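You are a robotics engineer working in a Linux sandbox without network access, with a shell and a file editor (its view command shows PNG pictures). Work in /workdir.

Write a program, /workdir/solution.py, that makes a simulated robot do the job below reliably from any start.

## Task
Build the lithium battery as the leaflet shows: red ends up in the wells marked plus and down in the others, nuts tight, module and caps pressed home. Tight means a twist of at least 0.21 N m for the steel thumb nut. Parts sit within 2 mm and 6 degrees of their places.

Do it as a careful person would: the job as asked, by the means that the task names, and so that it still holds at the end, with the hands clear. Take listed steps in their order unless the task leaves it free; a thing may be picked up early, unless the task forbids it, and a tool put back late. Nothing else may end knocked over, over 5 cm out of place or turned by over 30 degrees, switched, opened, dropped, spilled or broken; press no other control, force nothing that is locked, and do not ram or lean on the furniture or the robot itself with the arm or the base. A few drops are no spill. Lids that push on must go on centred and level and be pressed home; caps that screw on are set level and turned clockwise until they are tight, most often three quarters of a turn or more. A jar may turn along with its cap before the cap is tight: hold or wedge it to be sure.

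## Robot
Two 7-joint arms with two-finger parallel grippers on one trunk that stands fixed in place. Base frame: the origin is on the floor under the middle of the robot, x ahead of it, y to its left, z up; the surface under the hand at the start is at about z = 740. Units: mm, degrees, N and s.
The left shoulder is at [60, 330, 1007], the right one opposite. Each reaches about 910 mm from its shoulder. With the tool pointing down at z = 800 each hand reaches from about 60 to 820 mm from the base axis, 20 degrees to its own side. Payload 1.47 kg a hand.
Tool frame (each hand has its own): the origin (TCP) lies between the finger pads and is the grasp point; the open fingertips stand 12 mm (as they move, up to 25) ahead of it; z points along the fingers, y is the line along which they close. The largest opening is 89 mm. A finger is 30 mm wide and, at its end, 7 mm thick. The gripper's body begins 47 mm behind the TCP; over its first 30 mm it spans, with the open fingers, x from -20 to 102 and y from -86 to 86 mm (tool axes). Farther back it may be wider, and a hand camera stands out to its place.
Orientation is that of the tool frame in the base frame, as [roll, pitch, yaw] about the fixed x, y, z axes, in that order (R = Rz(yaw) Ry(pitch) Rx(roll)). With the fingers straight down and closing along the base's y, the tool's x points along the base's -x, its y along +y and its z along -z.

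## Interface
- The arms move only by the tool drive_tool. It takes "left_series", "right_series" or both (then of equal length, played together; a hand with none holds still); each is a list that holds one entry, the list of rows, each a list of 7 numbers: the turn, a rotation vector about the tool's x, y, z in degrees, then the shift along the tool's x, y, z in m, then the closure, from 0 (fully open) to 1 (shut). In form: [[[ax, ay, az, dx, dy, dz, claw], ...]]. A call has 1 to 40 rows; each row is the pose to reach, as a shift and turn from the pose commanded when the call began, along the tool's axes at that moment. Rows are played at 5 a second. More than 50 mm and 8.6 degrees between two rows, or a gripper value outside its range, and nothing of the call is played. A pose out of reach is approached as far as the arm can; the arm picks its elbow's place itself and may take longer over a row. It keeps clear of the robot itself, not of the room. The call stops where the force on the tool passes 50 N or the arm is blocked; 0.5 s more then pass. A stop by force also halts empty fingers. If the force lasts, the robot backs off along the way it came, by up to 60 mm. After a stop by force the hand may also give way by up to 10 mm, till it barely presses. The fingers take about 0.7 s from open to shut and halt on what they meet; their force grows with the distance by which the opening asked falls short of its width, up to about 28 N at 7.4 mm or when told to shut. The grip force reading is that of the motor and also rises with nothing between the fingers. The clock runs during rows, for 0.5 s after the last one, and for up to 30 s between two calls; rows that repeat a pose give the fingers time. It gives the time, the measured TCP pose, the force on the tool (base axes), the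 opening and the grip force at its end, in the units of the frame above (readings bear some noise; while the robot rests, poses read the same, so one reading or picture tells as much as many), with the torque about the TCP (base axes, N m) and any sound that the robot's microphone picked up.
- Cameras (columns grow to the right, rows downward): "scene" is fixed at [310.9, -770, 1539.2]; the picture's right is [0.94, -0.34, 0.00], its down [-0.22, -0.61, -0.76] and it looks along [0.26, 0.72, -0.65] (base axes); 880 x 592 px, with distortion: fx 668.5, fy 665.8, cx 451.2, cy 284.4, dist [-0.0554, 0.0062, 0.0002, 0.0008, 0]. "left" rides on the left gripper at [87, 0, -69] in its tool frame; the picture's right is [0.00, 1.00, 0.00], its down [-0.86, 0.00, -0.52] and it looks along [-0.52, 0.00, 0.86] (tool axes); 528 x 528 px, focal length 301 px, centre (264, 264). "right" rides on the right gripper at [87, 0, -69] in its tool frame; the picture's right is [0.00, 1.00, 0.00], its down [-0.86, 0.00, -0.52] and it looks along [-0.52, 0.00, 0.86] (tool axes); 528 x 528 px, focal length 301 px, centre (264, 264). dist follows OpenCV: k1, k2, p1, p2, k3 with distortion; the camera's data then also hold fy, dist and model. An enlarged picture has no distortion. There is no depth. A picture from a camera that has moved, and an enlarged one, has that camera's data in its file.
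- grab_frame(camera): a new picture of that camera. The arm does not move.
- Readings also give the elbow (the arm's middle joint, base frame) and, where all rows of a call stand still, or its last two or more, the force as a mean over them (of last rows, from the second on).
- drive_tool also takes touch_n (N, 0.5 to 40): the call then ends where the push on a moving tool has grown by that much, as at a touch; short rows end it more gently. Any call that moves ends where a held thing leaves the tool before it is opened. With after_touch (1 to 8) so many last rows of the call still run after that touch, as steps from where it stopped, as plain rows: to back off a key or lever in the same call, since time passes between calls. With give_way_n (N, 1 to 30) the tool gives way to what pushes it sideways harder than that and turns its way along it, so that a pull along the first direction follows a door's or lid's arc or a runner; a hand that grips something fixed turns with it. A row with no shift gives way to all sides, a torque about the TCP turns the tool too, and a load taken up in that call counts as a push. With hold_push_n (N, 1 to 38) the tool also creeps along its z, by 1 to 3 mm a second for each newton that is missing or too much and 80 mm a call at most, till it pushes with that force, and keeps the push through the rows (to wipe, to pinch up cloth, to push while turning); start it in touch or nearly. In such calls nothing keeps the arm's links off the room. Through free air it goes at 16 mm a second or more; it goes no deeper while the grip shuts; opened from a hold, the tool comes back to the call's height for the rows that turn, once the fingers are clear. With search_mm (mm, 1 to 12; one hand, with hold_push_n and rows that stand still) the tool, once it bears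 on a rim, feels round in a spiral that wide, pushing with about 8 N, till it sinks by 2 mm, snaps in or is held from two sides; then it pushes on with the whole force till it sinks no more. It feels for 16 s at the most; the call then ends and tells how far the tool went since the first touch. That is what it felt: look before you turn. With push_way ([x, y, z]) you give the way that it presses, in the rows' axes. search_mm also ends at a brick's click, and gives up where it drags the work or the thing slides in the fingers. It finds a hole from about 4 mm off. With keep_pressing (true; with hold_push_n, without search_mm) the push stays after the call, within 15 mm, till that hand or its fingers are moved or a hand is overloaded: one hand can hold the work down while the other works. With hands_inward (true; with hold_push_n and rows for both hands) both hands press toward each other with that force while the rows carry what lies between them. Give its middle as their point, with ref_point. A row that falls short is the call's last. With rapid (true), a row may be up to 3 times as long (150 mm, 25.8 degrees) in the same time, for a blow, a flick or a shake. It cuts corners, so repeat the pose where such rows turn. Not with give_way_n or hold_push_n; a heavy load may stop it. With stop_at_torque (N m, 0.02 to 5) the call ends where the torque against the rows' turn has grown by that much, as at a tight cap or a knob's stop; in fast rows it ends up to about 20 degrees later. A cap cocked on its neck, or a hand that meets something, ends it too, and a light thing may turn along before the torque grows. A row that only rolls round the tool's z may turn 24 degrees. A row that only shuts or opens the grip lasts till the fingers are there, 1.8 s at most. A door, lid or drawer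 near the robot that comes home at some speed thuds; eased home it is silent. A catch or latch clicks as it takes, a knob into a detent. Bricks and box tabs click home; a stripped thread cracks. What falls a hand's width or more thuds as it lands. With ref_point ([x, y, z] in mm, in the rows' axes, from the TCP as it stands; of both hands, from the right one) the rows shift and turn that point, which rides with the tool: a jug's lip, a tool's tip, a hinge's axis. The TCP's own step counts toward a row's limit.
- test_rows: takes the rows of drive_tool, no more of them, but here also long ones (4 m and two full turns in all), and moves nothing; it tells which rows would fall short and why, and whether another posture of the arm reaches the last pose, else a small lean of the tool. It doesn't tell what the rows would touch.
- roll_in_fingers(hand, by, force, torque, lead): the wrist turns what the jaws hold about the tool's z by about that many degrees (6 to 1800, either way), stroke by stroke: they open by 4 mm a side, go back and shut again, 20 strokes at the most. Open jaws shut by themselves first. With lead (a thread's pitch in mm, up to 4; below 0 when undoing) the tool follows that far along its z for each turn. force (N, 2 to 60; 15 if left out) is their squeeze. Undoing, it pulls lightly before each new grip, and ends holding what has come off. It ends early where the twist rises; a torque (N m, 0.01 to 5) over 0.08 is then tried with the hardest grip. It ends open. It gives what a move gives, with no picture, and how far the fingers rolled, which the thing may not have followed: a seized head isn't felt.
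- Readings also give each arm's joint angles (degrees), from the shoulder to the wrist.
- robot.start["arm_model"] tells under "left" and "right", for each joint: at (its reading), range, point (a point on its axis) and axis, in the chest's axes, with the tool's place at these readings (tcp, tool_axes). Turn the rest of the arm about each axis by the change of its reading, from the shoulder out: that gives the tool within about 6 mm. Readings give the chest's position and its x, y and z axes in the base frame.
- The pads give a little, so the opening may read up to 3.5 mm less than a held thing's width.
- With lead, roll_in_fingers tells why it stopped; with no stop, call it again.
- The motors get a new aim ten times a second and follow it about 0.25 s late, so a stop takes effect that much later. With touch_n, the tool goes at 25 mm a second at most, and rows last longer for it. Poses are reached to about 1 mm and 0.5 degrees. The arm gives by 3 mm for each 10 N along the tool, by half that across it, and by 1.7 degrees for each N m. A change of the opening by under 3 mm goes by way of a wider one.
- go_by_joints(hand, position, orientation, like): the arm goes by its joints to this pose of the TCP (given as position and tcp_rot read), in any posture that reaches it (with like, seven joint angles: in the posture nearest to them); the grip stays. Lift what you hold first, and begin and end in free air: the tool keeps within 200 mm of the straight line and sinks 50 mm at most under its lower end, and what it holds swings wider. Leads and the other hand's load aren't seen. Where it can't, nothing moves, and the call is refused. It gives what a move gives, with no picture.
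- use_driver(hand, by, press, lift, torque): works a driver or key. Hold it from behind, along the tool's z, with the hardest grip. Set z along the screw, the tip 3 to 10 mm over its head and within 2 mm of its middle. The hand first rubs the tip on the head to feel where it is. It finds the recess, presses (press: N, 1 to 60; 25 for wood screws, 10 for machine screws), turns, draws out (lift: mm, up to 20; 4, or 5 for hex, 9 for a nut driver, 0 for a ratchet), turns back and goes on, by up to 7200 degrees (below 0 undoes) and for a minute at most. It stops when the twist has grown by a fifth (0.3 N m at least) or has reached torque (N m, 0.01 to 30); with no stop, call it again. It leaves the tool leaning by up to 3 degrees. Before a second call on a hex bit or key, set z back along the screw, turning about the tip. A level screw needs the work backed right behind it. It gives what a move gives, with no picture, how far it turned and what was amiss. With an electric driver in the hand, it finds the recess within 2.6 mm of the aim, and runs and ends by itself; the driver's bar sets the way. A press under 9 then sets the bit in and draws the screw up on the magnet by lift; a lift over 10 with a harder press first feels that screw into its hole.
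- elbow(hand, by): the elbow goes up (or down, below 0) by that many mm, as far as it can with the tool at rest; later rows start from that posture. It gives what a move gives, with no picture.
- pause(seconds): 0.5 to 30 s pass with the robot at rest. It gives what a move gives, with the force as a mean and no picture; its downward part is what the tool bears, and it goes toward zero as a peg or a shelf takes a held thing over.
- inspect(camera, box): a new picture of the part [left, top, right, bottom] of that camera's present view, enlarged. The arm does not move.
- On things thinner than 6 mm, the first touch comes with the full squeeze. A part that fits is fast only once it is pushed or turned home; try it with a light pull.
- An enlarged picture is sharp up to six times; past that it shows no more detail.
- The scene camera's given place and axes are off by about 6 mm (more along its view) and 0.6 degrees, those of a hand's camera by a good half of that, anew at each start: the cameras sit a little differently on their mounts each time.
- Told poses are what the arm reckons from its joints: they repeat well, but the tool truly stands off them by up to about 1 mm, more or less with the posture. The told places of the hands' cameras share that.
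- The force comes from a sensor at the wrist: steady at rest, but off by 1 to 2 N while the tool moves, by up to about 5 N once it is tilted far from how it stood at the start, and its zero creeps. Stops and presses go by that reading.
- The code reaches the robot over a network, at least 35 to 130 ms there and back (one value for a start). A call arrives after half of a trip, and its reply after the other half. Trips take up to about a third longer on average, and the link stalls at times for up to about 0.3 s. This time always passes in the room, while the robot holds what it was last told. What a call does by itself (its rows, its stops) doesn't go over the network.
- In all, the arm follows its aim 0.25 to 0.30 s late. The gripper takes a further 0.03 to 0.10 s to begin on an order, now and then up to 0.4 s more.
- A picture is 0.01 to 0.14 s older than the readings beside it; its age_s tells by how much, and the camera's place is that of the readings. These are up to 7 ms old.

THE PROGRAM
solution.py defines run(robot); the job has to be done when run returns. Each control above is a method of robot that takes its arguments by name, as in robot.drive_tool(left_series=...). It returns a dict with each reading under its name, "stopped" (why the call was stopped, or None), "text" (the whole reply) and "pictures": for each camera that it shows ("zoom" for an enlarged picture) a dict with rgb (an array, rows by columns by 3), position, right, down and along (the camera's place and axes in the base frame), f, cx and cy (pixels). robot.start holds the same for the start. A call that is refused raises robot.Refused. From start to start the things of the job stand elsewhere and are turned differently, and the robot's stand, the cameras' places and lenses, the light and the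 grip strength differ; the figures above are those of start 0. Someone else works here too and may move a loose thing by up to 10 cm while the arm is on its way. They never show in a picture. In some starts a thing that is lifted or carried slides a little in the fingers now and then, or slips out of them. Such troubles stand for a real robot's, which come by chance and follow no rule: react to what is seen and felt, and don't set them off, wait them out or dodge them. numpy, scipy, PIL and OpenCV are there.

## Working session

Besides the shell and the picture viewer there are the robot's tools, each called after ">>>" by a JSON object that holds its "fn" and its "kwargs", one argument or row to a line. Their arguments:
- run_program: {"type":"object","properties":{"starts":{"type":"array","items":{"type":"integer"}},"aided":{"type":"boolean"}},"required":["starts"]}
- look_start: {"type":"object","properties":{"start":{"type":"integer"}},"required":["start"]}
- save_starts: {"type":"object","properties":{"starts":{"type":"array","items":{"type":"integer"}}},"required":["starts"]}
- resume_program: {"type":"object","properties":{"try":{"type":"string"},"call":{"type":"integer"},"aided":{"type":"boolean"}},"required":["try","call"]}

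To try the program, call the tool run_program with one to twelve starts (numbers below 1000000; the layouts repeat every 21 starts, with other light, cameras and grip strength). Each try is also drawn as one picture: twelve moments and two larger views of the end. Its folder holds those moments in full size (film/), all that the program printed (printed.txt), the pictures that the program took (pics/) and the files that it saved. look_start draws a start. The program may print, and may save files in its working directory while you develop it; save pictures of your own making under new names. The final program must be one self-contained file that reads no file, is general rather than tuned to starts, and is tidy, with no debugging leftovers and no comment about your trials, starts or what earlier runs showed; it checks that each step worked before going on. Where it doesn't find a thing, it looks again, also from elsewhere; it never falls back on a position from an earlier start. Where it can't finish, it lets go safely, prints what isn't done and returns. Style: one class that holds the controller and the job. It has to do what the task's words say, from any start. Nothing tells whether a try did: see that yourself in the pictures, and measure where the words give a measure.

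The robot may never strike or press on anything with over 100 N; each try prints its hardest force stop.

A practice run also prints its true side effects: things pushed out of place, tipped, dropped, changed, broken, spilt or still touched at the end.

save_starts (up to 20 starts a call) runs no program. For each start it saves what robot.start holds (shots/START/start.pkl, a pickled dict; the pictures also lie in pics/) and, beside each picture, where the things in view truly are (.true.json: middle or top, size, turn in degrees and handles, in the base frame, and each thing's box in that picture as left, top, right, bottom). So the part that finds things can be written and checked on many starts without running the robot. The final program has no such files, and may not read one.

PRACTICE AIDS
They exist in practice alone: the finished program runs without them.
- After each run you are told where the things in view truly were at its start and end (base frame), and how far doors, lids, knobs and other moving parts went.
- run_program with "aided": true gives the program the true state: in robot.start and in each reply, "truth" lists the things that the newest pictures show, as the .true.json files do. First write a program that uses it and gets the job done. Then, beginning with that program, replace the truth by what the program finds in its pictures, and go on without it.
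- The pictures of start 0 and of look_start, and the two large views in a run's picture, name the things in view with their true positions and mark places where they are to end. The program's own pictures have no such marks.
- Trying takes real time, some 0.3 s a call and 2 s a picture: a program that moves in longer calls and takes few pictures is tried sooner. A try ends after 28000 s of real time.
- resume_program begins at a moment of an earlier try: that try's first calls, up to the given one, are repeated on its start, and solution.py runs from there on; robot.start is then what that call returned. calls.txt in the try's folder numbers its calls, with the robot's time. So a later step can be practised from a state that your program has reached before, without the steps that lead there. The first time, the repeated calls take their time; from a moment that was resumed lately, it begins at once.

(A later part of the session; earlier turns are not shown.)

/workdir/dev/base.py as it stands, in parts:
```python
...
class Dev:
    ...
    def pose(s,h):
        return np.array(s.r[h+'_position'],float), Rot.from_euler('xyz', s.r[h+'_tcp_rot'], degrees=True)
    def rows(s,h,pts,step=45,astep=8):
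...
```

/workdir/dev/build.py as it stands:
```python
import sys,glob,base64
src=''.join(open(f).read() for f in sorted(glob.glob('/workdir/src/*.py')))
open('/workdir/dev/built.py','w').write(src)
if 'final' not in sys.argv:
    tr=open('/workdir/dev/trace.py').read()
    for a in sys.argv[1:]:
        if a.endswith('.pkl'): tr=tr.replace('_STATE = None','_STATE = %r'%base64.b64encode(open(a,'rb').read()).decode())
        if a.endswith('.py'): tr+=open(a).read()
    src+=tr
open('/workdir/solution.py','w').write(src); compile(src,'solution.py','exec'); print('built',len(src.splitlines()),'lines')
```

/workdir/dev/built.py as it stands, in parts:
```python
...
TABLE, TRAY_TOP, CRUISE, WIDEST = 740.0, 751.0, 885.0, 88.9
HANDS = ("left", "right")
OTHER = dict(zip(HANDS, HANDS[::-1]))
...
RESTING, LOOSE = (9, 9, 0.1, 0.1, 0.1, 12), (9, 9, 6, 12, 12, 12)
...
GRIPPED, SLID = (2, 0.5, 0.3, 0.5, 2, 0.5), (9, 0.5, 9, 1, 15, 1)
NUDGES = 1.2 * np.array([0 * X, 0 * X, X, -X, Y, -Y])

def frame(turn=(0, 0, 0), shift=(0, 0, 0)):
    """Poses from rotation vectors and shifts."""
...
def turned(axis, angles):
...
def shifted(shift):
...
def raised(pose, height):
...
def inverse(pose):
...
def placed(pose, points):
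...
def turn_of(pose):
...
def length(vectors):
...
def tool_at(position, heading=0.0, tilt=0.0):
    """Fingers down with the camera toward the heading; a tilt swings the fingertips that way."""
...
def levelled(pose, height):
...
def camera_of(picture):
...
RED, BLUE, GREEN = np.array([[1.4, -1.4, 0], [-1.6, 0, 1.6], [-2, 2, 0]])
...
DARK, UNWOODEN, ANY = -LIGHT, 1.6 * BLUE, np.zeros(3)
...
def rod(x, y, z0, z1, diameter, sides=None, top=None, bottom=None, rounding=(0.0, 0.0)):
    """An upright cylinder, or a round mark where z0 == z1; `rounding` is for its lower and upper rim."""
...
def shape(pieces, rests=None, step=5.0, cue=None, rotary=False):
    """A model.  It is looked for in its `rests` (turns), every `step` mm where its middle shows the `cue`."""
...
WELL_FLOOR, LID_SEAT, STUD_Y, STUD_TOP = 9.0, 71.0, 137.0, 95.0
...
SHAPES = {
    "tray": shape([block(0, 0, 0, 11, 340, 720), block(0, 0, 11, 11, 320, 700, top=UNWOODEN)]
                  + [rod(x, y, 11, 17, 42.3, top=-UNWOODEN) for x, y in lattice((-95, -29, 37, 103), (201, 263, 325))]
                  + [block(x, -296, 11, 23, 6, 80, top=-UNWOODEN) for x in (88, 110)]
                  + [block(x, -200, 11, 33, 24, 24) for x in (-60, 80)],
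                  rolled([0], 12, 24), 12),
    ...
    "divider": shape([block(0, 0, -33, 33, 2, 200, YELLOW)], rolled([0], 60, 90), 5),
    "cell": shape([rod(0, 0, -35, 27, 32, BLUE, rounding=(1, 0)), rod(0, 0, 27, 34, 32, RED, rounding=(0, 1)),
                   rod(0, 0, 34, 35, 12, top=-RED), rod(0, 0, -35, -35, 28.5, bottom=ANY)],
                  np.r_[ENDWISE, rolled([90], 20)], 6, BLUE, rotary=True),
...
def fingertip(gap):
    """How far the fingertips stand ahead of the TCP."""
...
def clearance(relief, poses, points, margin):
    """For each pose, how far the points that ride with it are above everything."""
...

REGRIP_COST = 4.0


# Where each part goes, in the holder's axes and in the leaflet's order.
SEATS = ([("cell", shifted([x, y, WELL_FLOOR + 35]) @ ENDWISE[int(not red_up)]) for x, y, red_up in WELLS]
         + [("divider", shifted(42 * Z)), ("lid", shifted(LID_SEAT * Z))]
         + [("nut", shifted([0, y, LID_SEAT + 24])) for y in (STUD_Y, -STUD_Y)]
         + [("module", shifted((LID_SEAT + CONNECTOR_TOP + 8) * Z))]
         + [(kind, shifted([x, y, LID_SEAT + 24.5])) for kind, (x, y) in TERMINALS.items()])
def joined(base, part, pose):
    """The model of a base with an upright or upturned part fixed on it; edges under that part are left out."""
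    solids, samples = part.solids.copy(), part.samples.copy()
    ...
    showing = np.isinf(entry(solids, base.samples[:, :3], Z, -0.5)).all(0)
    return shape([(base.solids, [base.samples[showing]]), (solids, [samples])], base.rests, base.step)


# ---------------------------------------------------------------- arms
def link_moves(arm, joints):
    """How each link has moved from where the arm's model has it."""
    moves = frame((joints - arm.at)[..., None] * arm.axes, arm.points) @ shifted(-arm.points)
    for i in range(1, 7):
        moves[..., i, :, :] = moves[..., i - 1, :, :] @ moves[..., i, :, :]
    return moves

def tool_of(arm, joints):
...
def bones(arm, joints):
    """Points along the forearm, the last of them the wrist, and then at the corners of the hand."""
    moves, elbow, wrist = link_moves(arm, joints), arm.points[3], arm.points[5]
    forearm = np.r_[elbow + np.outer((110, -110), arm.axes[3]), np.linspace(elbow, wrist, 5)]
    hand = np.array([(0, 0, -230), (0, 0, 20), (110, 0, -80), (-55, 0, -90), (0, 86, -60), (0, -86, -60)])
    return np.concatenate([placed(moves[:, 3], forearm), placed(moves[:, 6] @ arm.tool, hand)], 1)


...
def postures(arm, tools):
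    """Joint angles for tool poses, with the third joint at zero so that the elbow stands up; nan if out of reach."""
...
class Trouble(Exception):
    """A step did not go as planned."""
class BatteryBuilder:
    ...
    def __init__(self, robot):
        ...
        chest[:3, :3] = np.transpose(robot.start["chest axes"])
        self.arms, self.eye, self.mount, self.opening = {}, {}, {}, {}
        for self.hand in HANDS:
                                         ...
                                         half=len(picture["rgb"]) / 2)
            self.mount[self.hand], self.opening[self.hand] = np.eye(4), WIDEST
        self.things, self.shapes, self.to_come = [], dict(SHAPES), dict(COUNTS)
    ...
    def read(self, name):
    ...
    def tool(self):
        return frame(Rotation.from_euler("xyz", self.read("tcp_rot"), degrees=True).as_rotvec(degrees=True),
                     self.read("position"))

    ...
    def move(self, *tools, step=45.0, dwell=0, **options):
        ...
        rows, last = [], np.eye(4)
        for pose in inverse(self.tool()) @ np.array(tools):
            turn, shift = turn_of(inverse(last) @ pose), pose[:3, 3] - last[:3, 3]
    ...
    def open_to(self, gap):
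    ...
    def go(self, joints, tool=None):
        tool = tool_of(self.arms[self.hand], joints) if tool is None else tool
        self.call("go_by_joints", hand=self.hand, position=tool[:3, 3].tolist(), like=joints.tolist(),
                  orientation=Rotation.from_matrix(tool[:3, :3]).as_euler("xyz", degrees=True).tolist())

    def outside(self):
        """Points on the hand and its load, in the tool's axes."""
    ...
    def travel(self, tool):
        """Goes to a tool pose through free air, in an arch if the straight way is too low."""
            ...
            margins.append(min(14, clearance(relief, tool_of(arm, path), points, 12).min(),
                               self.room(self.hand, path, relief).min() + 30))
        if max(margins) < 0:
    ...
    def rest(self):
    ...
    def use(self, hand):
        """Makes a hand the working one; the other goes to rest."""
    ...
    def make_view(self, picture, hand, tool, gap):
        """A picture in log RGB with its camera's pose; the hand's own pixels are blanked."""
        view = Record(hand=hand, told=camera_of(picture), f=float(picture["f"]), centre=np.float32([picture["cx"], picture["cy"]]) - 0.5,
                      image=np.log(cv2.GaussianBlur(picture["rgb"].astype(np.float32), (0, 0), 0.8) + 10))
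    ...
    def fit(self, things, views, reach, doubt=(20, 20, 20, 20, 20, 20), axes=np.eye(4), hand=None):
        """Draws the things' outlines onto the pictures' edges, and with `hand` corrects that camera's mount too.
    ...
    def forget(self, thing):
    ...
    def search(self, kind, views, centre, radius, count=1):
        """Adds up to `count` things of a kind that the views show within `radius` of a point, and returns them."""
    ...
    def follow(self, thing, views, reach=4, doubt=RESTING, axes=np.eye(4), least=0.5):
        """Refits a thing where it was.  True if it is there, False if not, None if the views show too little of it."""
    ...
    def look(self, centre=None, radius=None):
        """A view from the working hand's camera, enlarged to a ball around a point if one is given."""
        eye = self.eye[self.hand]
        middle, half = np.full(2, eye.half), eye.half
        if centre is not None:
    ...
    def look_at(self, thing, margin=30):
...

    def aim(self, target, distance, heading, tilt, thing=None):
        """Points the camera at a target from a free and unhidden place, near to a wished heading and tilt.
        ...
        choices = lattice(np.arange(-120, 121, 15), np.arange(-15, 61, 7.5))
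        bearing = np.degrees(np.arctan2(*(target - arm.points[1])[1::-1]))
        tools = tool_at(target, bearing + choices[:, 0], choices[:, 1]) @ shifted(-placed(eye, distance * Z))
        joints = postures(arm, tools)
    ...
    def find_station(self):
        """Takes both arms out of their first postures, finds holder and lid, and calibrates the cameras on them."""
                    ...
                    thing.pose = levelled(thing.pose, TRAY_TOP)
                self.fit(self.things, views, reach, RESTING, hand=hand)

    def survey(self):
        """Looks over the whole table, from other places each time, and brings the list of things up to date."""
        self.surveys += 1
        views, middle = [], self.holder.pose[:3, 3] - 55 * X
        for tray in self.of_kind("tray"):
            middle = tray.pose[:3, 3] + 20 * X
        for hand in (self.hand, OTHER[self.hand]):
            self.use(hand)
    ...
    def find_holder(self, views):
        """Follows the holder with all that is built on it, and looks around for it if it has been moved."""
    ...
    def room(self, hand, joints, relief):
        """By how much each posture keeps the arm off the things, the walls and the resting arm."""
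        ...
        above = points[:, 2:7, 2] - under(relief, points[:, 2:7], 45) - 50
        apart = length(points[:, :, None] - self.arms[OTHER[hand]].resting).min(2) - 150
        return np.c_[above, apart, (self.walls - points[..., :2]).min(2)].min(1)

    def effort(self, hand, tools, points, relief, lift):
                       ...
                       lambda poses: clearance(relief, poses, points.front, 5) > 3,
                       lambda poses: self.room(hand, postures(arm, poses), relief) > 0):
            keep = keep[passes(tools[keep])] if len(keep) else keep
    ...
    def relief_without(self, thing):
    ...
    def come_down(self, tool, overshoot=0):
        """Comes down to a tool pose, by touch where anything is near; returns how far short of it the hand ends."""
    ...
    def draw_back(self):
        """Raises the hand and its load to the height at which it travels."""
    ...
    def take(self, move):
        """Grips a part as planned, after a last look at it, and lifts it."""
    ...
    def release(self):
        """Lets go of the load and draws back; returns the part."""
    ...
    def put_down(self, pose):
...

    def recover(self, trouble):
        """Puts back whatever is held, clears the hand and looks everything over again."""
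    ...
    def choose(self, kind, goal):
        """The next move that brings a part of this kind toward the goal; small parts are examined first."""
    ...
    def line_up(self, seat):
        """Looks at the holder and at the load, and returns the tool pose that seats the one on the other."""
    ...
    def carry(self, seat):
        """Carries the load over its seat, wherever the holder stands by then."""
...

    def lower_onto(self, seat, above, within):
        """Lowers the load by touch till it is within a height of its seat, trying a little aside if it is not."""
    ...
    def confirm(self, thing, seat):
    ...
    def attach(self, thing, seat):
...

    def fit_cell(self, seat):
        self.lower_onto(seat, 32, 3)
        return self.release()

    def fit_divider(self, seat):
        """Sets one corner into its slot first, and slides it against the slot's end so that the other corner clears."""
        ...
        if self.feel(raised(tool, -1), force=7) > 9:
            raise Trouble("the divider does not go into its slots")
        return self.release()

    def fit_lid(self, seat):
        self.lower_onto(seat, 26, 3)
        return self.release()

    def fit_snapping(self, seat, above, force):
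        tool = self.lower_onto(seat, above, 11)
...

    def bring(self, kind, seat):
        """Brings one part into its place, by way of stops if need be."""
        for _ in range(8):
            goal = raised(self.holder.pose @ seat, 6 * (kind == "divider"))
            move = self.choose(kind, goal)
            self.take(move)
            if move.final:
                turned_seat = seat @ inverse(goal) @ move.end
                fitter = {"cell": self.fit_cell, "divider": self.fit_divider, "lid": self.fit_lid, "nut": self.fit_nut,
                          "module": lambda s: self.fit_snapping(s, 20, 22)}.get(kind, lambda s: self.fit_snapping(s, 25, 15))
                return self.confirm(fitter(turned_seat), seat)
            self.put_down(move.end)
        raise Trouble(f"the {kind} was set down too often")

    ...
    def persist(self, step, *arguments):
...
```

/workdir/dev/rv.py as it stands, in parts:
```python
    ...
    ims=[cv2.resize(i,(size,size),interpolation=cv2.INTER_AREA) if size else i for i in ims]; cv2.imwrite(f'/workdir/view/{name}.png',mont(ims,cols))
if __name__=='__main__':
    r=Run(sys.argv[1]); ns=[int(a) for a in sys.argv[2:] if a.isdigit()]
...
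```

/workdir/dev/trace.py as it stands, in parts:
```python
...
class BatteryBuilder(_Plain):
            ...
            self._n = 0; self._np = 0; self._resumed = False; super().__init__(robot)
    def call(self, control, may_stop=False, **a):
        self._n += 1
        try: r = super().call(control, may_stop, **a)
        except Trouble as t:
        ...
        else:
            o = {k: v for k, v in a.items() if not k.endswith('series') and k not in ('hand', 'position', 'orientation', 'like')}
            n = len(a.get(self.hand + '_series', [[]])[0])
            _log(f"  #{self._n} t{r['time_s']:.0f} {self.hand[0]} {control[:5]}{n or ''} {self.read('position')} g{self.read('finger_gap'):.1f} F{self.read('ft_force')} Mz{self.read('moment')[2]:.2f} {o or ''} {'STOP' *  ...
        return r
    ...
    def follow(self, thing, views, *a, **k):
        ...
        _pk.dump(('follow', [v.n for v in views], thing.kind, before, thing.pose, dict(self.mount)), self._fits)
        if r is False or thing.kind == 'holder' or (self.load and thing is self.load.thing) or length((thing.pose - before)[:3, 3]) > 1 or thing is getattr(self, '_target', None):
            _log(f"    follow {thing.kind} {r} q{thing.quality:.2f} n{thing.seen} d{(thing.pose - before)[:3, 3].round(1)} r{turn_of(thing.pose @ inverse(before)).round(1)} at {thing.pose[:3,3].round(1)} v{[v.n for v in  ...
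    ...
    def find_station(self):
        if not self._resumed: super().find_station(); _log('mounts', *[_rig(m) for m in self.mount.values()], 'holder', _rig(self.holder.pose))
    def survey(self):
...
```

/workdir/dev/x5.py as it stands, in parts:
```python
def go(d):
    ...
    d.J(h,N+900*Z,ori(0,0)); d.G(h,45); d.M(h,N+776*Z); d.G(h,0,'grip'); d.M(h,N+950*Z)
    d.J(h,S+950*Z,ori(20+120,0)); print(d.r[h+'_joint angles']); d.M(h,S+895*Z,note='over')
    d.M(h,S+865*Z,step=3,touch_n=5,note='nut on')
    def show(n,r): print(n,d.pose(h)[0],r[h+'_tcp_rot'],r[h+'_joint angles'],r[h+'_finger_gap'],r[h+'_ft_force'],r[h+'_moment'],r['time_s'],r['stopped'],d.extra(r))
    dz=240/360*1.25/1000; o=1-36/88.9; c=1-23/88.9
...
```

View /workdir/view/a.png

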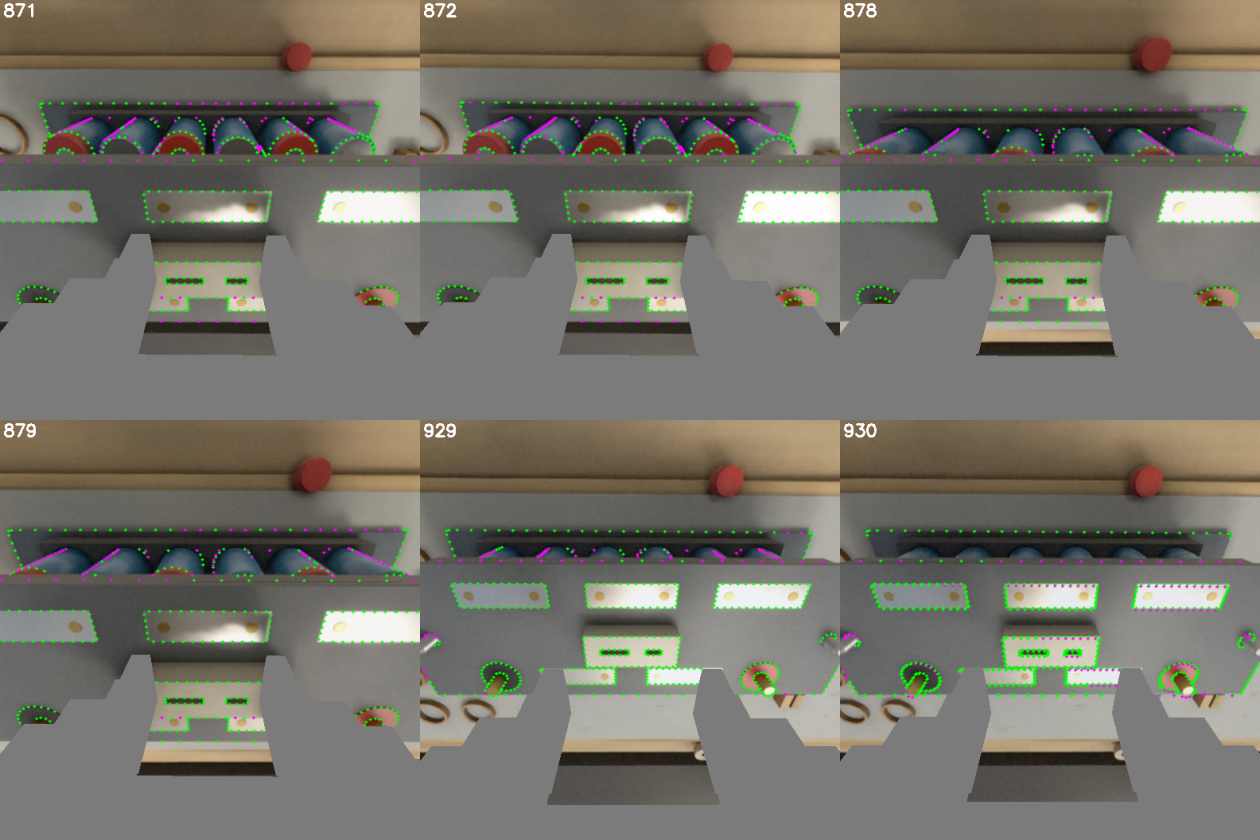

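```bash
cd /workdir; cat > dev/ed.py <<'E'
import glob
def rep(old,new,count=1):
    hits=[f for f in sorted(glob.glob('/workdir/src/*.py')) if old in open(f).read()]
    assert len(hits)==1 and (open(hits[0]).read().count(old)==count),(hits,old[:80])
    s=open(hits[0]).read(); open(hits[0],'w').write(s.replace(old,new))
def method(name,new):
    """replace a whole method (with decorator) by new text"""
    import re
    for f in sorted(glob.glob('/workdir/src/*.py')):
        s=open(f).read()
        m=re.search(r'(    @staticmethod\n)?    def %s\(.*?(?=\n\n    def |\n\n    @|\n\n    # ---|\n\n\ndef |\n*\Z)'%name,s,re.S)
        if m: open(f,'w').write(s[:m.start()]+new.strip('\n')+s[m.end():] if new else s[:m.start()]+s[m.end():].lstrip('\n')); return
    raise KeyError(name)
E
python3 - <<'E'
import sys; sys.path.insert(0,'dev')
from ed import *
rep('''shape([rod(0, 0, -35, 27, 32, BLUE, rounding=(1, 0)), rod(0, 0, 27, 34, 32, RED, rounding=(0, 1)),
                   rod(0, 0, 34, 35, 12, top=-RED), rod(0, 0, -35, -35, 28.5, bottom=ANY)],''',
'''shape([rod(0, 0, -35, 26.5, 32.2, BLUE, rounding=(1.1, 0)), rod(0, 0, 26.5, 34.8, 32.5, RED, rounding=(0, 0.9)),
                   rod(0, 0, 35.3, 35.3, 12.8, top=-RED), rod(0, 0, -35.3, -35.3, 27.5, bottom=ANY)],''')
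rep('''    """The model of a base with an upright or upturned part fixed on it; edges under that part are left out."""''',
'''    """The model of a base with an upright or upturned part fixed on it, with the edges that show from above."""''')
rep("(solids, [samples])], base.rests","(solids, [samples[samples[:, 8] > 0.5]])], base.rests")
rep("self.arms, self.eye, self.mount, self.opening = {}, {}, {}, {}","self.arms, self.eye, self.mount, self.opening, self.aimed = {}, {}, {}, {}, {}\n        self.bias, self.settled, self.snaps = {hand: np.zeros(3) for hand in HANDS}, False, 0")
rep("self.mount[self.hand], self.opening[self.hand] = np.eye(4), WIDEST","self.mount[self.hand], self.opening[self.hand], self.aimed[self.hand] = np.eye(4), WIDEST, self.tool()")
rep('''                     self.read("position"))''','''                     self.read("position") + self.bias[self.hand])''')
method('call','''
    def call(self, control, aim=None, may_stop=False, **arguments):
        """Uses a control, keeps track of aim and load, and raises Trouble if the call is refused or cut short."""
        try:
            reply = getattr(self.robot, control)(**arguments)
        except self.robot.Refused as refusal:
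            raise Trouble(f"{control} was refused: {refusal}")
        self.readings.update(reply)
        self.snaps += "heard: snap" in reply["text"]
        self.settled = aim is None
        if aim is not None:
            self.aimed[self.hand] = self.tool() if reply["stopped"] or "hold_push_n" in arguments else aim
        if self.load:
            self.load.thing.pose = self.tool() @ self.load.pose
            if self.read("finger_gap") < self.load.way.width - 6 or "left the" in str(reply["stopped"]):
                lost, self.load = self.load.thing, None
                self.forget(lost)
                raise Trouble(f"the {lost.kind} slipped out of the fingers")
        if reply["stopped"] and not may_stop:
            raise Trouble(f"the {self.hand} hand was stopped: {reply['stopped']}")
        return reply
''')
method('drive','''
    def drive(self, rows, gap=None, **options):
        """Plays rows of turns and shifts (mm) from the pose aimed at last, with an opening of the fingers."""
        gap = self.opening[self.hand] = self.opening[self.hand] if gap is None else gap
        series = [[*np.multiply(row, [1, 1, 1, 1e-3, 1e-3, 1e-3]).tolist(), float(1 - gap / WIDEST)] for row in rows]
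        aim = self.aimed[self.hand] @ frame(rows[-1][:3], rows[-1][3:])
        return self.call("drive_tool", aim, bool(options), **{f"{self.hand}_series": [series]}, **options)
''')
rep("for pose in inverse(self.tool()) @ np.array(tools):","for pose in inverse(self.aimed[self.hand]) @ np.array(tools):")
method('feel','''
    def feel(self, *tools, force=4, step=4.5):
        """Moves slowly through the poses till something is touched; returns how far above the last one it ends."""
        self.move(*tools, step=step, touch_n=force)
        return self.tool()[2, 3] - tools[-1][2, 3]

    def press(self, force, **options):
        """Pushes straight down with a force."""
        self.drive(np.zeros((6, 6)), hold_push_n=force, push_way=(-self.tool()[2, :3]).tolist(), **options)
''')
rep('''self.call("go_by_joints", hand=self.hand, position=tool[:3, 3].tolist(), like=joints.tolist(),
                  orientation=''','''self.call("go_by_joints", tool, hand=self.hand, position=(tool[:3, 3] - self.bias[self.hand]).tolist(),
                  like=joints.tolist(), orientation=''')
rep('''view = Record(hand=hand, told=camera_of(picture), f=''','''view = Record(hand=hand, tool=tool, told=camera_of(picture), f=''')
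rep('''        eye = self.eye[self.hand]
        middle, half''','''        if not self.settled:
            self.call("pause", seconds=0.5)
        eye = self.eye[self.hand]
        middle, half''')
rep('''                self.fit(self.things, views, reach, RESTING, hand=hand)
''','''                self.fit(self.things, views, reach, RESTING, hand=hand)
            self.align_readings(views)

    def align_readings(self, views):
        """Splits the offset between told camera and told tool into the camera's place and a bias of the readings."""
        slopes = np.vstack([np.c_[view.tool[:3, :3], X, Y] for view in views])
        offsets = np.concatenate([(view.told - view.tool)[:3, 3] for view in views])
        self.eye[self.hand].pose[:3, 3], self.bias[self.hand][:2] = np.split(np.linalg.lstsq(slopes, offsets)[0], [3])
''')
rep("lambda poses: self.room(hand, postures(arm, poses), relief) > 0):","lambda poses: self.room(hand, postures(arm, poses), relief) > 0,\n                       lambda poses: self.room(hand, postures(arm, raised(poses, lift)), relief) > -10):")
rep("bearing = np.degrees(np.arctan2(*(target - arm.points[1])[1::-1]))\n        tools = tool_at(target, bearing + ","tools = tool_at(target, self.bearing(target) + ")
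rep('''    def aim(self, target,''','''    def bearing(self, point):
        """The heading in which the arm stretches out toward a point."""
        return np.degrees(np.arctan2(*(point - self.arms[self.hand].points[1])[1::-1]))

    def aim(self, target,''')
method('lower_onto','''
    def lower_onto(self, seat, above, within, step=4.5):
        """Lowers the load by touch till it is within a height of its seat, trying a little aside if it is not."""
        tool = self.carry(seat)
        for nudge in NUDGES:
            self.move(raised(tool, above))
            tool = shifted(nudge) @ self.line_up(seat)
            end = raised(tool, -2)
            if (self.feel(raised(tool, above - 2), end, step=step) < within + 2
                    or self.feel(end, force=8, step=1.5) < within + 2):
                return
        raise Trouble(f"the {self.load.thing.kind} does not go into its place")
''')
method('fit_cell','''
    def fit_cell(self, seat):
        self.lower_onto(seat, 32, 4)
        self.confirm(self.release(), seat)
''')
rep('''does not go into its slots")
        return self.release()''','''does not go into its slots")
        self.confirm(self.release(), seat)''')
method('fit_lid','''
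    def fit_lid(self, seat):
        self.lower_onto(seat, 26, 2.5)
        self.confirm(self.release(), seat)
''')
method('fit_snapping','''
    def fit_module(self, seat):
        self.lower_onto(seat, 20, 12, step=2)
        self.snap_home(seat, 22, search_mm=3)

    def fit_cap(self, seat):
        self.lower_onto(seat, 25, 4, step=3)
        self.snap_home(seat, 15)

    def snap_home(self, seat, force, **options):
        """Presses the load till it snaps; if no snap is heard, the shut fingertips press it once more."""
        if not self.snaps:
            self.press(force, **options)
        thing = self.release()
        if not self.snaps:
            self.follow(thing, [self.look_at(thing)], 6, LOOSE)
            goal = self.holder.pose @ seat
            if length((thing.pose - goal)[:2, 3]) > 3:
                raise Trouble(f"the {thing.kind} has missed its place")
            top = goal[:3, 3] + thing.shape.hull[:, 2].max() * Z
            tool = shifted(top + fingertip(0) * Z) @ levelled(self.tool(), 0) @ shifted(-self.tool()[:3, 3] * 0)
            tool = tool_at(top + fingertip(0) * Z, self.bearing(top))
            self.open_to(0)
            self.travel(raised(tool, 40))
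            self.move(raised(tool, 14))
            self.feel(raised(tool, -2), step=2)
            self.press(30)
            short = self.tool()[2, 3] - tool[2, 3]
            self.draw_back()
            self.open_to(50)
            if not self.snaps and short > 1.5:
                raise Trouble(f"the {thing.kind} does not snap home")
        self.confirm(thing, seat)
''')
rep('''            tool = shifted(top + fingertip(0) * Z) @ levelled(self.tool(), 0) @ shifted(-self.tool()[:3, 3] * 0)\n''','')
method('bring','''
    def bring(self, kind, seat):
        """Brings one part into its place, by way of stops if need be."""
        for _ in range(8):
            goal = raised(self.holder.pose @ seat, 6 * (kind == "divider"))
            move = self.choose(kind, goal)
            self.take(move)
            if move.final:
                self.snaps = 0
                return getattr(self, "fit_" + kind.split()[-1])(seat @ inverse(goal) @ move.end)
            self.put_down(move.end)
        raise Trouble(f"the {kind} was set down too often")
''')
method('fit_nut','''
    # ------------------------------------------------------------ nuts

    def round_nut(self, centre):
        """The tool pose round a nut, wound back for a clockwise stroke."""
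        return tool_at(centre + 22.8 * Z, self.bearing(centre) + STROKE / 2)

    def roll(self, angle, gap, pace=23.9, **options):
        """Sets the fingers, and then rolls the tool about its z; clockwise it follows the thread."""
        angles = np.linspace(0, angle, int(abs(angle) / pace) + 2)
        return self.drive(np.outer(angles, [0, 0, 1, 0, 0, PITCH / 360 * (angle > 0)]), gap, **options)

    def stroke(self, angle, gap=23, **options):
        """Turns the nut between the fingers, opens them and winds back; returns whether the turn was stopped."""
        before = self.read("joint angles")[6]
        stopped = self.roll(angle, gap, **options)["stopped"]
        self.roll(-abs(self.read("joint angles")[6] - before), NUT_OPENING)
        return stopped

    def fit_nut(self, seat):
        """Sets a nut on its stud and turns it till the thread holds it against a light pull."""
        goal = self.holder.pose @ seat
        winding = turn_of(self.round_nut(goal[:3, 3]) @ self.load.pose @ inverse(goal))[2]
        self.lower_onto(raised(seat, THREAD_LENGTH) @ turned(Z, winding), 14, 5, step=2)
        self.press(5, search_mm=3)
        nut, middle, self.load = self.load.thing, self.load.pose[:3, 3], None
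        self.stroke(STROKE, 0, pace=8, hold_push_n=2, ref_point=middle.tolist())
        for _ in range(3):
            tool = self.round_nut(nut.pose[:3, 3])
            self.move(tool)
            self.stroke(STROKE, hold_push_n=2)
            self.move(tool)
            self.open_to(0)
            held = self.move(raised(tool, 3), step=0.5, dwell=2, touch_n=3)["stopped"]
            if not held:
                self.feel(raised(tool, -1), step=1)
            self.open_to(NUT_OPENING)
            if held:
                self.draw_back()
                return self.attach(nut, seat)
        raise Trouble("the nut does not take the thread")

    def gauge_nut(self, seat):
        """Looks at a nut on its stud from two sides; returns its middle and how far it is above the lid."""
        centre, views = (self.holder.pose @ seat)[:3, 3], []
        if np.isnan(postures(self.arms[self.hand], raised(self.round_nut(centre), 50))[0]):
            self.use(OTHER[self.hand])
        self.open_to(NUT_OPENING)
        for turn in (180, 0):
            self.travel(raised(self.round_nut(centre), 50) @ turned(Z, turn))
            views += [self.look(), self.look(centre, 50)]
        self.find_holder(views)
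        if length((self.holder.pose @ seat)[:3, 3] - centre) > 15:
            return self.gauge_nut(seat)
        lid, nut = (Record(kind=kind, shape=SHAPES[kind], pose=self.holder.pose @ pose)
                    for kind, pose in (("lid", dict(SEATS)["lid"]), ("nut", raised(seat, 3))))
        if not (self.follow(lid, views, 3, (1, 1, 1, 1, 0.3, 1)) and self.follow(nut, views, 6, (1, 1, 6, 1, 1, 0.1))):
            raise Trouble("the nut cannot be seen on its stud")
        return nut.pose[:3, 3], (inverse(lid.pose) @ nut.pose)[2, 3] + LID_SEAT - seat[2, 3]

    def run_down(self, seat):
        """Turns a nut till it is just above the lid: one nut alone would lever the lid's other end up."""
        for _ in range(5):
            centre, gap = self.gauge_nut(seat)
            if gap < 0.9:
                return
            self.come_down(self.round_nut(centre))
            angle = (gap - 0.5) / PITCH * 360
            for share in np.diff(np.r_[0:angle:STROKE, angle]):
                self.stroke(share)
            self.draw_back()
        raise Trouble("the nut does not run down")

    def tighten(self, seat):
        """Turns a nut till it bears, and then by small steps till the wrist feels the twist that makes it tight."""
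        self.come_down(self.round_nut(self.gauge_nut(seat)[0]))
        for _ in range(5):
            if self.stroke(STROKE, pace=8, stop_at_torque=0.1):
                break
        loose = self.read("moment")[2]
        for _ in range(40):
            self.drive([[0, 0, 0, 0, 0, 0]] + [[0, 0, 3, 0, 0, 0]] * 3, 0, stop_at_torque=0.5)
            twist = self.read("moment")[2] - loose
            if twist > TIGHT:
                break
        self.open_to(NUT_OPENING)
        self.draw_back()
        if twist <= TIGHT:
            raise Trouble("the nut does not get tight")
''')
method('build','''
    def steps(self):
        """The job in the leaflet's order: what each step achieves, its method and its arguments."""
        first, second = (seat for kind, seat in SEATS if kind == "nut")
        steps = []
        for kind, seat in SEATS:
            steps += [("room beside the holder", self.make_room)] * (kind == "cell")
            steps += [(f"{kind} in its place", self.bring, kind, seat)]
            steps += [("nut run down", self.run_down, seat)] * (kind == "nut")
            steps += [("nut tight", self.tighten, each) for each in (second, first, second) if seat is second]
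        return steps

    def build(self):
        try:
            self.find_station()
            self.survey()
            for name, *step in self.steps()[len(self.done):]:
                self.persist(*step)
                self.done.append(name)
            self.rest()
        except Trouble as trouble:
            print(f"Not finished: {trouble}")
''')
rep("REGRIP_COST = 4.0\n","REGRIP_COST = 4.0\n# The thumb nuts: their thread, a stroke of the wrist, the fingers' opening, and the twist aimed at in N m.\nPITCH, THREAD_LENGTH, STROKE, NUT_OPENING, TIGHT = 1.25, 7.7, 238.0, 37.0, 0.3\n")
E
python3 - <<'E'
import re
s=open('/workdir/dev/trace.py').read()
s=s.replace("def call(self, control, may_stop=False, **a):","def call(self, control, aim=None, may_stop=False, **a):").replace("super().call(control, may_stop, **a)","super().call(control, aim, may_stop, **a)")
s=s.replace("""        else:
            o = {k""","""        elif control != 'pause' or _txt(r):
            o = {k""").replace("'orientation', 'like')}","'orientation', 'like', 'push_way', 'ref_point')}")
s=s.replace("{self.read('position')} g","{self.tool()[:3,3].round(1)} g")
s=s.replace("or thing is getattr(self, '_target', None):","or thing is getattr(self, '_target', None) or not any(t is thing for t in self.things):")
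s=s.replace("length((thing.pose - before)[:3, 3]) > 1 ","length((thing.pose - before)[:3, 3]) > 3 ")
s=s.replace("'holder', _rig(self.holder.pose))","'holder', _rig(self.holder.pose), 'bias', self.bias, [e.pose[:3, 3] for e in self.eye.values()])")
s=s.replace("    def recover(self","""    def gauge_nut(self, seat):
        r = super().gauge_nut(seat); _log(f"GAUGE {r[0]} gap {r[1]:.2f}"); return r
    def recover(self""")
open('/workdir/dev/trace.py','w').write(s)
E
python3 dev/build.py; python3 -m pyflakes dev/built.py 2>&1 | head; python3 -c "import numpy; print(numpy.__version__)"; grep -n "heard" runs/017_start16/out.txt | cut -c1-250 | head -5; grep -n "Mz\|spin\|roll" runs/016_start16/out.txt | tail -12 | cut -c1-260
```

```text
built 1527 lines
python3.13: No module named pyflakes
2.3.5
8:mod push 24 to [325.2 -39.  809.7] err [-0.1  0.2 -4.1] [ 0.2  0.  -0.1] F [-7.4, -8.4, 23.7] M [-0.19, 0.2, 0.02] gap 30.0 t 29.7  ['heard: snap']
22:cap push 12 to [292.2  58.7 799.2] err [-0.5  0.2 -1. ] [-0.07  0.07  0.  ] F [-3.8, -3.4, 12.5] M [-0.17, 0.07, 0.0] gap 19.2 t 70.9  ['heard: snap']
38:spin -15.5 [ 481.9 -174.9  888.4] [179.4, 0.0, -112.2] -175.5 21.6 [-0.4, 0.6, -0.7] [-0.1, -0.05, 0.0] 331.8 None ['right hand out of reach, approached as far as the arm can: row 1 (row 1: joint 7 at its end (1 is at the shoulder); short by 0.0 mm and 16.0
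39:spin -320 [ 481.9 -174.9  888.4] [179.4, 0.0, -112.2] -175.5 35.5 [-0.1, 0.5, -0.5] [-0.08, -0.01, 0.0] 333.6 None ['right hand out of reach, approached as far as the arm can: row 1 (row 1: joint 7 at its end (1 is at the shoulder); short by 0.0 mm and 23.0
40:spin -15.5 [ 481.9 -174.9  888.4] [179.4, 0.0, -112.2] -175.5 21.6 [-0.6, 0.4, -0.6] [-0.07, -0.09, 0.0] 335.4 None ['right hand out of reach, approached as far as the arm can: row 1 (row 1: joint 7 at its end (1 is at the shoulder); short by 0.0 mm and 16.
41:spin -320 [ 481.9 -174.9  888.4] [179.4, 0.0, -112.2] -175.5 35.5 [-0.2, 0.5, -0.2] [-0.08, -0.02, 0.0] 337.3 None ['right hand out of reach, approached as far as the arm can: row 1 (row 1: joint 7 at its end (1 is at the shoulder); short by 0.0 mm and 23.0
43:roll [ 481.9 -174.9  888.4] [179.4, 0.0, -112.2] 0.0 [-0.1, 0.5, -0.2] [-0.07, -0.01, 0.0] 340.8 the jaws are shut, and hold nothing ['fingers rolled: 0.0', 'strokes: 0']
44:nut_roll [167, 230, 359, 421] 2.75 times; it has an f, cx and cy of its own (528, 528, 3)
46:spin 4 [ 481.9 -174.8  888.5] [179.4, -0.1, -116.1] -171.5 0.0 [-0.2, 0.2, -0.4] [-0.04, -0.02, 0.0] 342.5 None []
47:spin 4 [ 482.  -175.1  888.3] [179.5, -0.1, -120.3] -167.4 0.0 [-0.2, 0.1, -0.4] [-0.02, -0.02, -0.01] 343.3 None []
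48:spin 4 [ 482.1 -174.9  888.1] [179.5, -0.1, -124.1] -163.6 0.0 [-0.4, 0.4, -0.5] [-0.07, -0.05, -0.01] 344.1 None []
49:spin 4 [ 482.2 -174.9  887.9] [179.5, -0.1, -128.2] -159.6 0.0 [-0.6, 0.7, -0.5] [-0.11, -0.07, 0.0] 344.9 None []
50:spin 4 [ 482.3 -175.   888. ] [179.5, -0.1, -132.3] -155.6 0.0 [-0.6, 0.6, -0.5] [-0.09, -0.08, 0.0] 345.7 None []
51:spin 4 [ 482.4 -175.1  888.1] [179.5, -0.1, -136.3] -151.6 0.0 [-0.1, 0.3, -0.6] [-0.05, -0.03, 0.01] 346.6 None []
```

```bash
cd /workdir; python3 - <<'E'
import sys; sys.path.insert(0,'dev')
from ed import *
rep('''        if aim is not None:
            self.aimed[self.hand] = self.tool() if reply["stopped"] or "hold_push_n" in arguments else aim
''','''        if reply["stopped"] or "hold_push_n" in arguments:
            aim = self.tool() @ shifted(-GIVE * (self.read("ft_force") @ self.tool()[:3, :3]))
        if aim is not None:
            self.aimed[self.hand] = aim
''')
rep('''push_way=(-self.tool()[2, :3]).tolist(), **options)
''','''push_way=(-self.tool()[2, :3]).tolist(), **options)
        self.move(self.tool())
''')
rep('"""Pushes straight down with a force."""','"""Pushes straight down with a force, and eases off again."""')
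rep("NUDGES =","GIVE = np.array([0.15, 0.15, 0.3])  # of the arm, in mm per N along the tool's axes\nNUDGES =")
E
cat > dev/fake.py <<'E'
"""kinematic smoke test: no vision, no physics"""
from rv import *
import built
class Fake:
    class Refused(Exception): pass
    def __init__(s,b): s.b=b; s.T={h:tool_of(b.arms[h],b.arms[h].rest) for h in HANDS}; s.gap={h:88.9 for h in HANDS}; s.n=0; s.m=0; s.q={}
    def reply(s,stopped=None,text=''):
        r=dict(stopped=stopped,text=text,time_s=s.n); s.n+=1
        for h in HANDS:
            r.update({h+'_position':s.T[h][:3,3],h+'_tcp_rot':Rotation.from_matrix(s.T[h][:3,:3]).as_euler('xyz',degrees=True),h+'_ft_force':[0,0,0],h+'_moment':[0,0,s.m],h+'_finger_gap':s.gap[h],h+'_joint angles':postures(s.b.arms[h],s.T[h])})
        return r
    def pause(s,seconds): return s.reply()
    def go_by_joints(s,hand,position,orientation,like):
        s.T[hand]=shifted(position); s.T[hand][:3,:3]=Rotation.from_euler('xyz',orientation,degrees=True).as_matrix(); return s.reply()
    def drive_tool(s,**k):
        import json; json.dumps(k)
        h=s.b.hand; rows=np.array(k[h+'_series'][0]); assert 1<=len(rows)<=40,len(rows)
        d=np.diff(np.r_[np.zeros((1,7)),rows],axis=0); assert length(d[:,3:6]).max()<.05 and length(d[:,:3]).max()<(24 if not rows[:,:2].any() else 8.6),d
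        s.T[h]=s.T[h]@frame(rows[-1,:3],rows[-1,3:6]*1000); s.gap[h]=max(88.9*(1-rows[-1,6]),getattr(s.b,'_w',0))
        s.m=s.m+.1 if 'stop_at_torque' in k else 0
        return s.reply('stop' if k.get('touch_n')==3 or k.get('stop_at_torque')==.1 else None)
class B(BatteryBuilder):
    def look(s,*a): return None
    def follow(s,t,*a,**k): t.quality=1; t.seen=99; return True
    def examine(s,t): t.examined=True; return t
    def plan(s,*a,**k): m=super().plan(*a,**k); s._w=m.way.width; return m
    def gauge_nut(s,seat):
        c,g=super().gauge_nut(seat); s._g=4-getattr(s,'_g',0); return c,s._g
    def recover(s,t): raise RuntimeError(t)
    def find_station(s): pass
    def survey(s): pass
def load(run,n):
    r=Run(run); b=r.at(n); b.__class__=B; b.robot=Fake(b); b.readings=b.robot.reply(); b.bias={h:np.zeros(3) for h in HANDS}; b.aimed=dict(b.robot.T); b.settled=True; b.snaps=0; return b
if __name__=='__main__':
    b=load('018',814); b.done=b.steps()[:24]; b.build(); print(b.done[24:],b.robot.n)
E
python3 dev/fake.py
```

```text
Traceback (most recent call last):
  File "/workdir/dev/built.py", line 1421, in persist
    return step(*arguments)
  File "/workdir/dev/built.py", line 1325, in bring
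    return getattr(self, "fit_" + kind.split()[-1])(seat @ inverse(goal) @ move.end)
           ~~~~~~~~~~~~~~~~~~~~~~~~~~~~~~~~~~~~~~~~^^^^^^^^^^^^^^^^^^^^^^^^^^^^^^^^^
  File "/workdir/dev/built.py", line 1351, in fit_nut
    self.lower_onto(raised(seat, THREAD_LENGTH) @ turned(Z, winding), 14, 5, step=2)
    ~~~~~~~~~~~~~~~^^^^^^^^^^^^^^^^^^^^^^^^^^^^^^^^^^^^^^^^^^^^^^^^^^^^^^^^^^^^^^^^^
  File "/workdir/dev/built.py", line 1236, in lower_onto
    tool = self.carry(seat)
  File "/workdir/dev/built.py", line 1228, in carry
    self.travel(raised(tool, self.lift(kind, self.holder.pose @ seat)))
    ~~~~~~~~~~~^^^^^^^^^^^^^^^^^^^^^^^^^^^^^^^^^^^^^^^^^^^^^^^^^^^^^^^^
  File "/workdir/dev/built.py", line 567, in travel
    raise Trouble(f"no free way leads to {tool[:3, 3].round()}")
built.Trouble: no free way leads to [ 485. -175.  933.]

During handling of the above exception, another exception occurred:

Traceback (most recent call last):
  File "/workdir/dev/fake.py", line 35, in <module>
    b=load('018',814); b.done=b.steps()[:24]; b.build(); print(b.done[24:],b.robot.n)
                                              ~~~~~~~^^
  File "/workdir/dev/built.py", line 1442, in build
    self.persist(*step)
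    ~~~~~~~~~~~~^^^^^^^
  File "/workdir/dev/built.py", line 1423, in persist
    self.recover(trouble)
    ~~~~~~~~~~~~^^^^^^^^^
  File "/workdir/dev/fake.py", line 29, in recover
    def recover(s,t): raise RuntimeError(t)
                      ^^^^^^^^^^^^^^^^^^^^^
RuntimeError: no free way leads to [ 485. -175.  933.]
```

```bash
cd /workdir; cat > dev/u6.py <<'E'
from fake import *
b=load('018',814); b.done=b.steps()[:24]
try: b.build()
except RuntimeError: pass
print(b.hand,b.tool()[:3,3],b.read('joint angles'))
T=raised(b.round_nut(np.array([485,-175,846.])),64); q=postures(b.arms[b.hand],T); rel=b.relief_without(b.load.thing)
path=np.linspace(b.read('joint angles'),q,12); print(q,b.room(b.hand,path,rel),clearance(rel,tool_of(b.arms[b.hand],path),b.outside(),12))
print(b.arms['right'].resting,b.arms['right'].rest)
E
python3 dev/u6.py
```

```text
left [ 227.68 -152.96  925.77] [ 70.81  10.08   0.   111.51   0.02  58.41   5.56]
[ 49.9   41.42   0.    63.3   -0.    75.28 119.  ] [ 18.49  11.68  -7.29 -23.17 -34.61 -40.18 -38.98 -31.25 -18.17  -1.22  18.38  39.7 ] [132.83 136.31 139.18 141.45 143.15 144.27 144.84 144.86  61.51  60.5   48.    46.03]
[[ -43.92 -206.97 1280.29]
 [ -69.54 -425.48 1280.3 ]
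 [ -56.73 -316.23 1280.29]
 [  23.58 -325.65 1314.41]
 [ 103.9  -335.08 1348.54]
 [ 184.21 -344.51 1382.66]
 [ 264.52 -353.94 1416.78]
 [ 340.02 -362.69 1399.99]
 [ 340.   -362.71 1149.99]
 [ 450.01 -362.65 1249.98]
 [ 285.01 -362.73 1260.  ]
 [ 340.05 -448.71 1230.  ]
 [ 339.96 -276.71 1229.99]
 [  59.93 -329.98  756.8 ]
 [  59.93 -329.98  840.13]
 [  59.93 -329.98  923.47]
 [  59.93 -329.98 1006.8 ]
 [   1.6  -323.1  1143.55]] [ -6.72 -33.41   0.   113.29  -0.   100.13  -6.72]
```

```bash
cd /workdir; python3 - <<'E'
import sys; sys.path.insert(0,'dev')
from ed import *
rep('''    hand = np.array([(0, 0, -230), (0, 0, 20), (110, 0, -80), (-55, 0, -90), (0, 86, -60), (0, -86, -60)])
    return np.concatenate([placed(moves[:, 3], forearm), placed(moves[:, 6] @ arm.tool, hand)], 1)
''','''    return np.concatenate([placed(moves[:, 3], forearm), placed(moves[:, 6] @ arm.tool, HAND_BALLS[:, :3])], 1)
''')
rep('''# ---------------------------------------------------------------- arms
''','''# ---------------------------------------------------------------- arms
# Balls that cover the hand, and the radii of all the points that `bones` gives.
HAND_BALLS = np.array([(0, 0, -230, 60), (0, 0, -130, 60), (0, 0, -10, 45), (95, 0, -80, 30), (0, 65, -60, 30), (0, -65, -60, 30)])
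GIRTHS = np.r_[[60] * 7, HAND_BALLS[:, 3]]


''')
rep("and then at the corners of the hand.","and then in the hand.")
rep('''        apart = length(points[:, :, None] - self.arms[OTHER[hand]].resting).min(2) - 150
''','''        apart = length(points[:, :, None] - self.arms[OTHER[hand]].resting) - np.r_[GIRTHS, [65] * 5] - GIRTHS[:, None] - 30
''')
rep("return np.c_[above, apart, (self.walls","return np.c_[above, apart.min(2), (self.walls")
rep("self.room(self.hand, path, relief).min() + 30))","self.room(self.hand, path, relief).min() + 25))")
E
sed -i 's/b.aimed=dict(b.robot.T)/b.aimed=dict(b.robot.T); from model import ARM_MODEL; b.arms={h:arm_of(ARM_MODEL[h],shifted(1007.1*Z)) for h in HANDS}/' dev/fake.py; python3 dev/fake.py 2>&1 | tail -12
```

```text
['divider in its place', 'lid in its place', 'nut in its place', 'nut run down', 'nut in its place', 'nut run down', 'nut tight', 'nut tight', 'nut tight', 'module in its place', 'black cap in its place', 'red cap in its place'] 201
```

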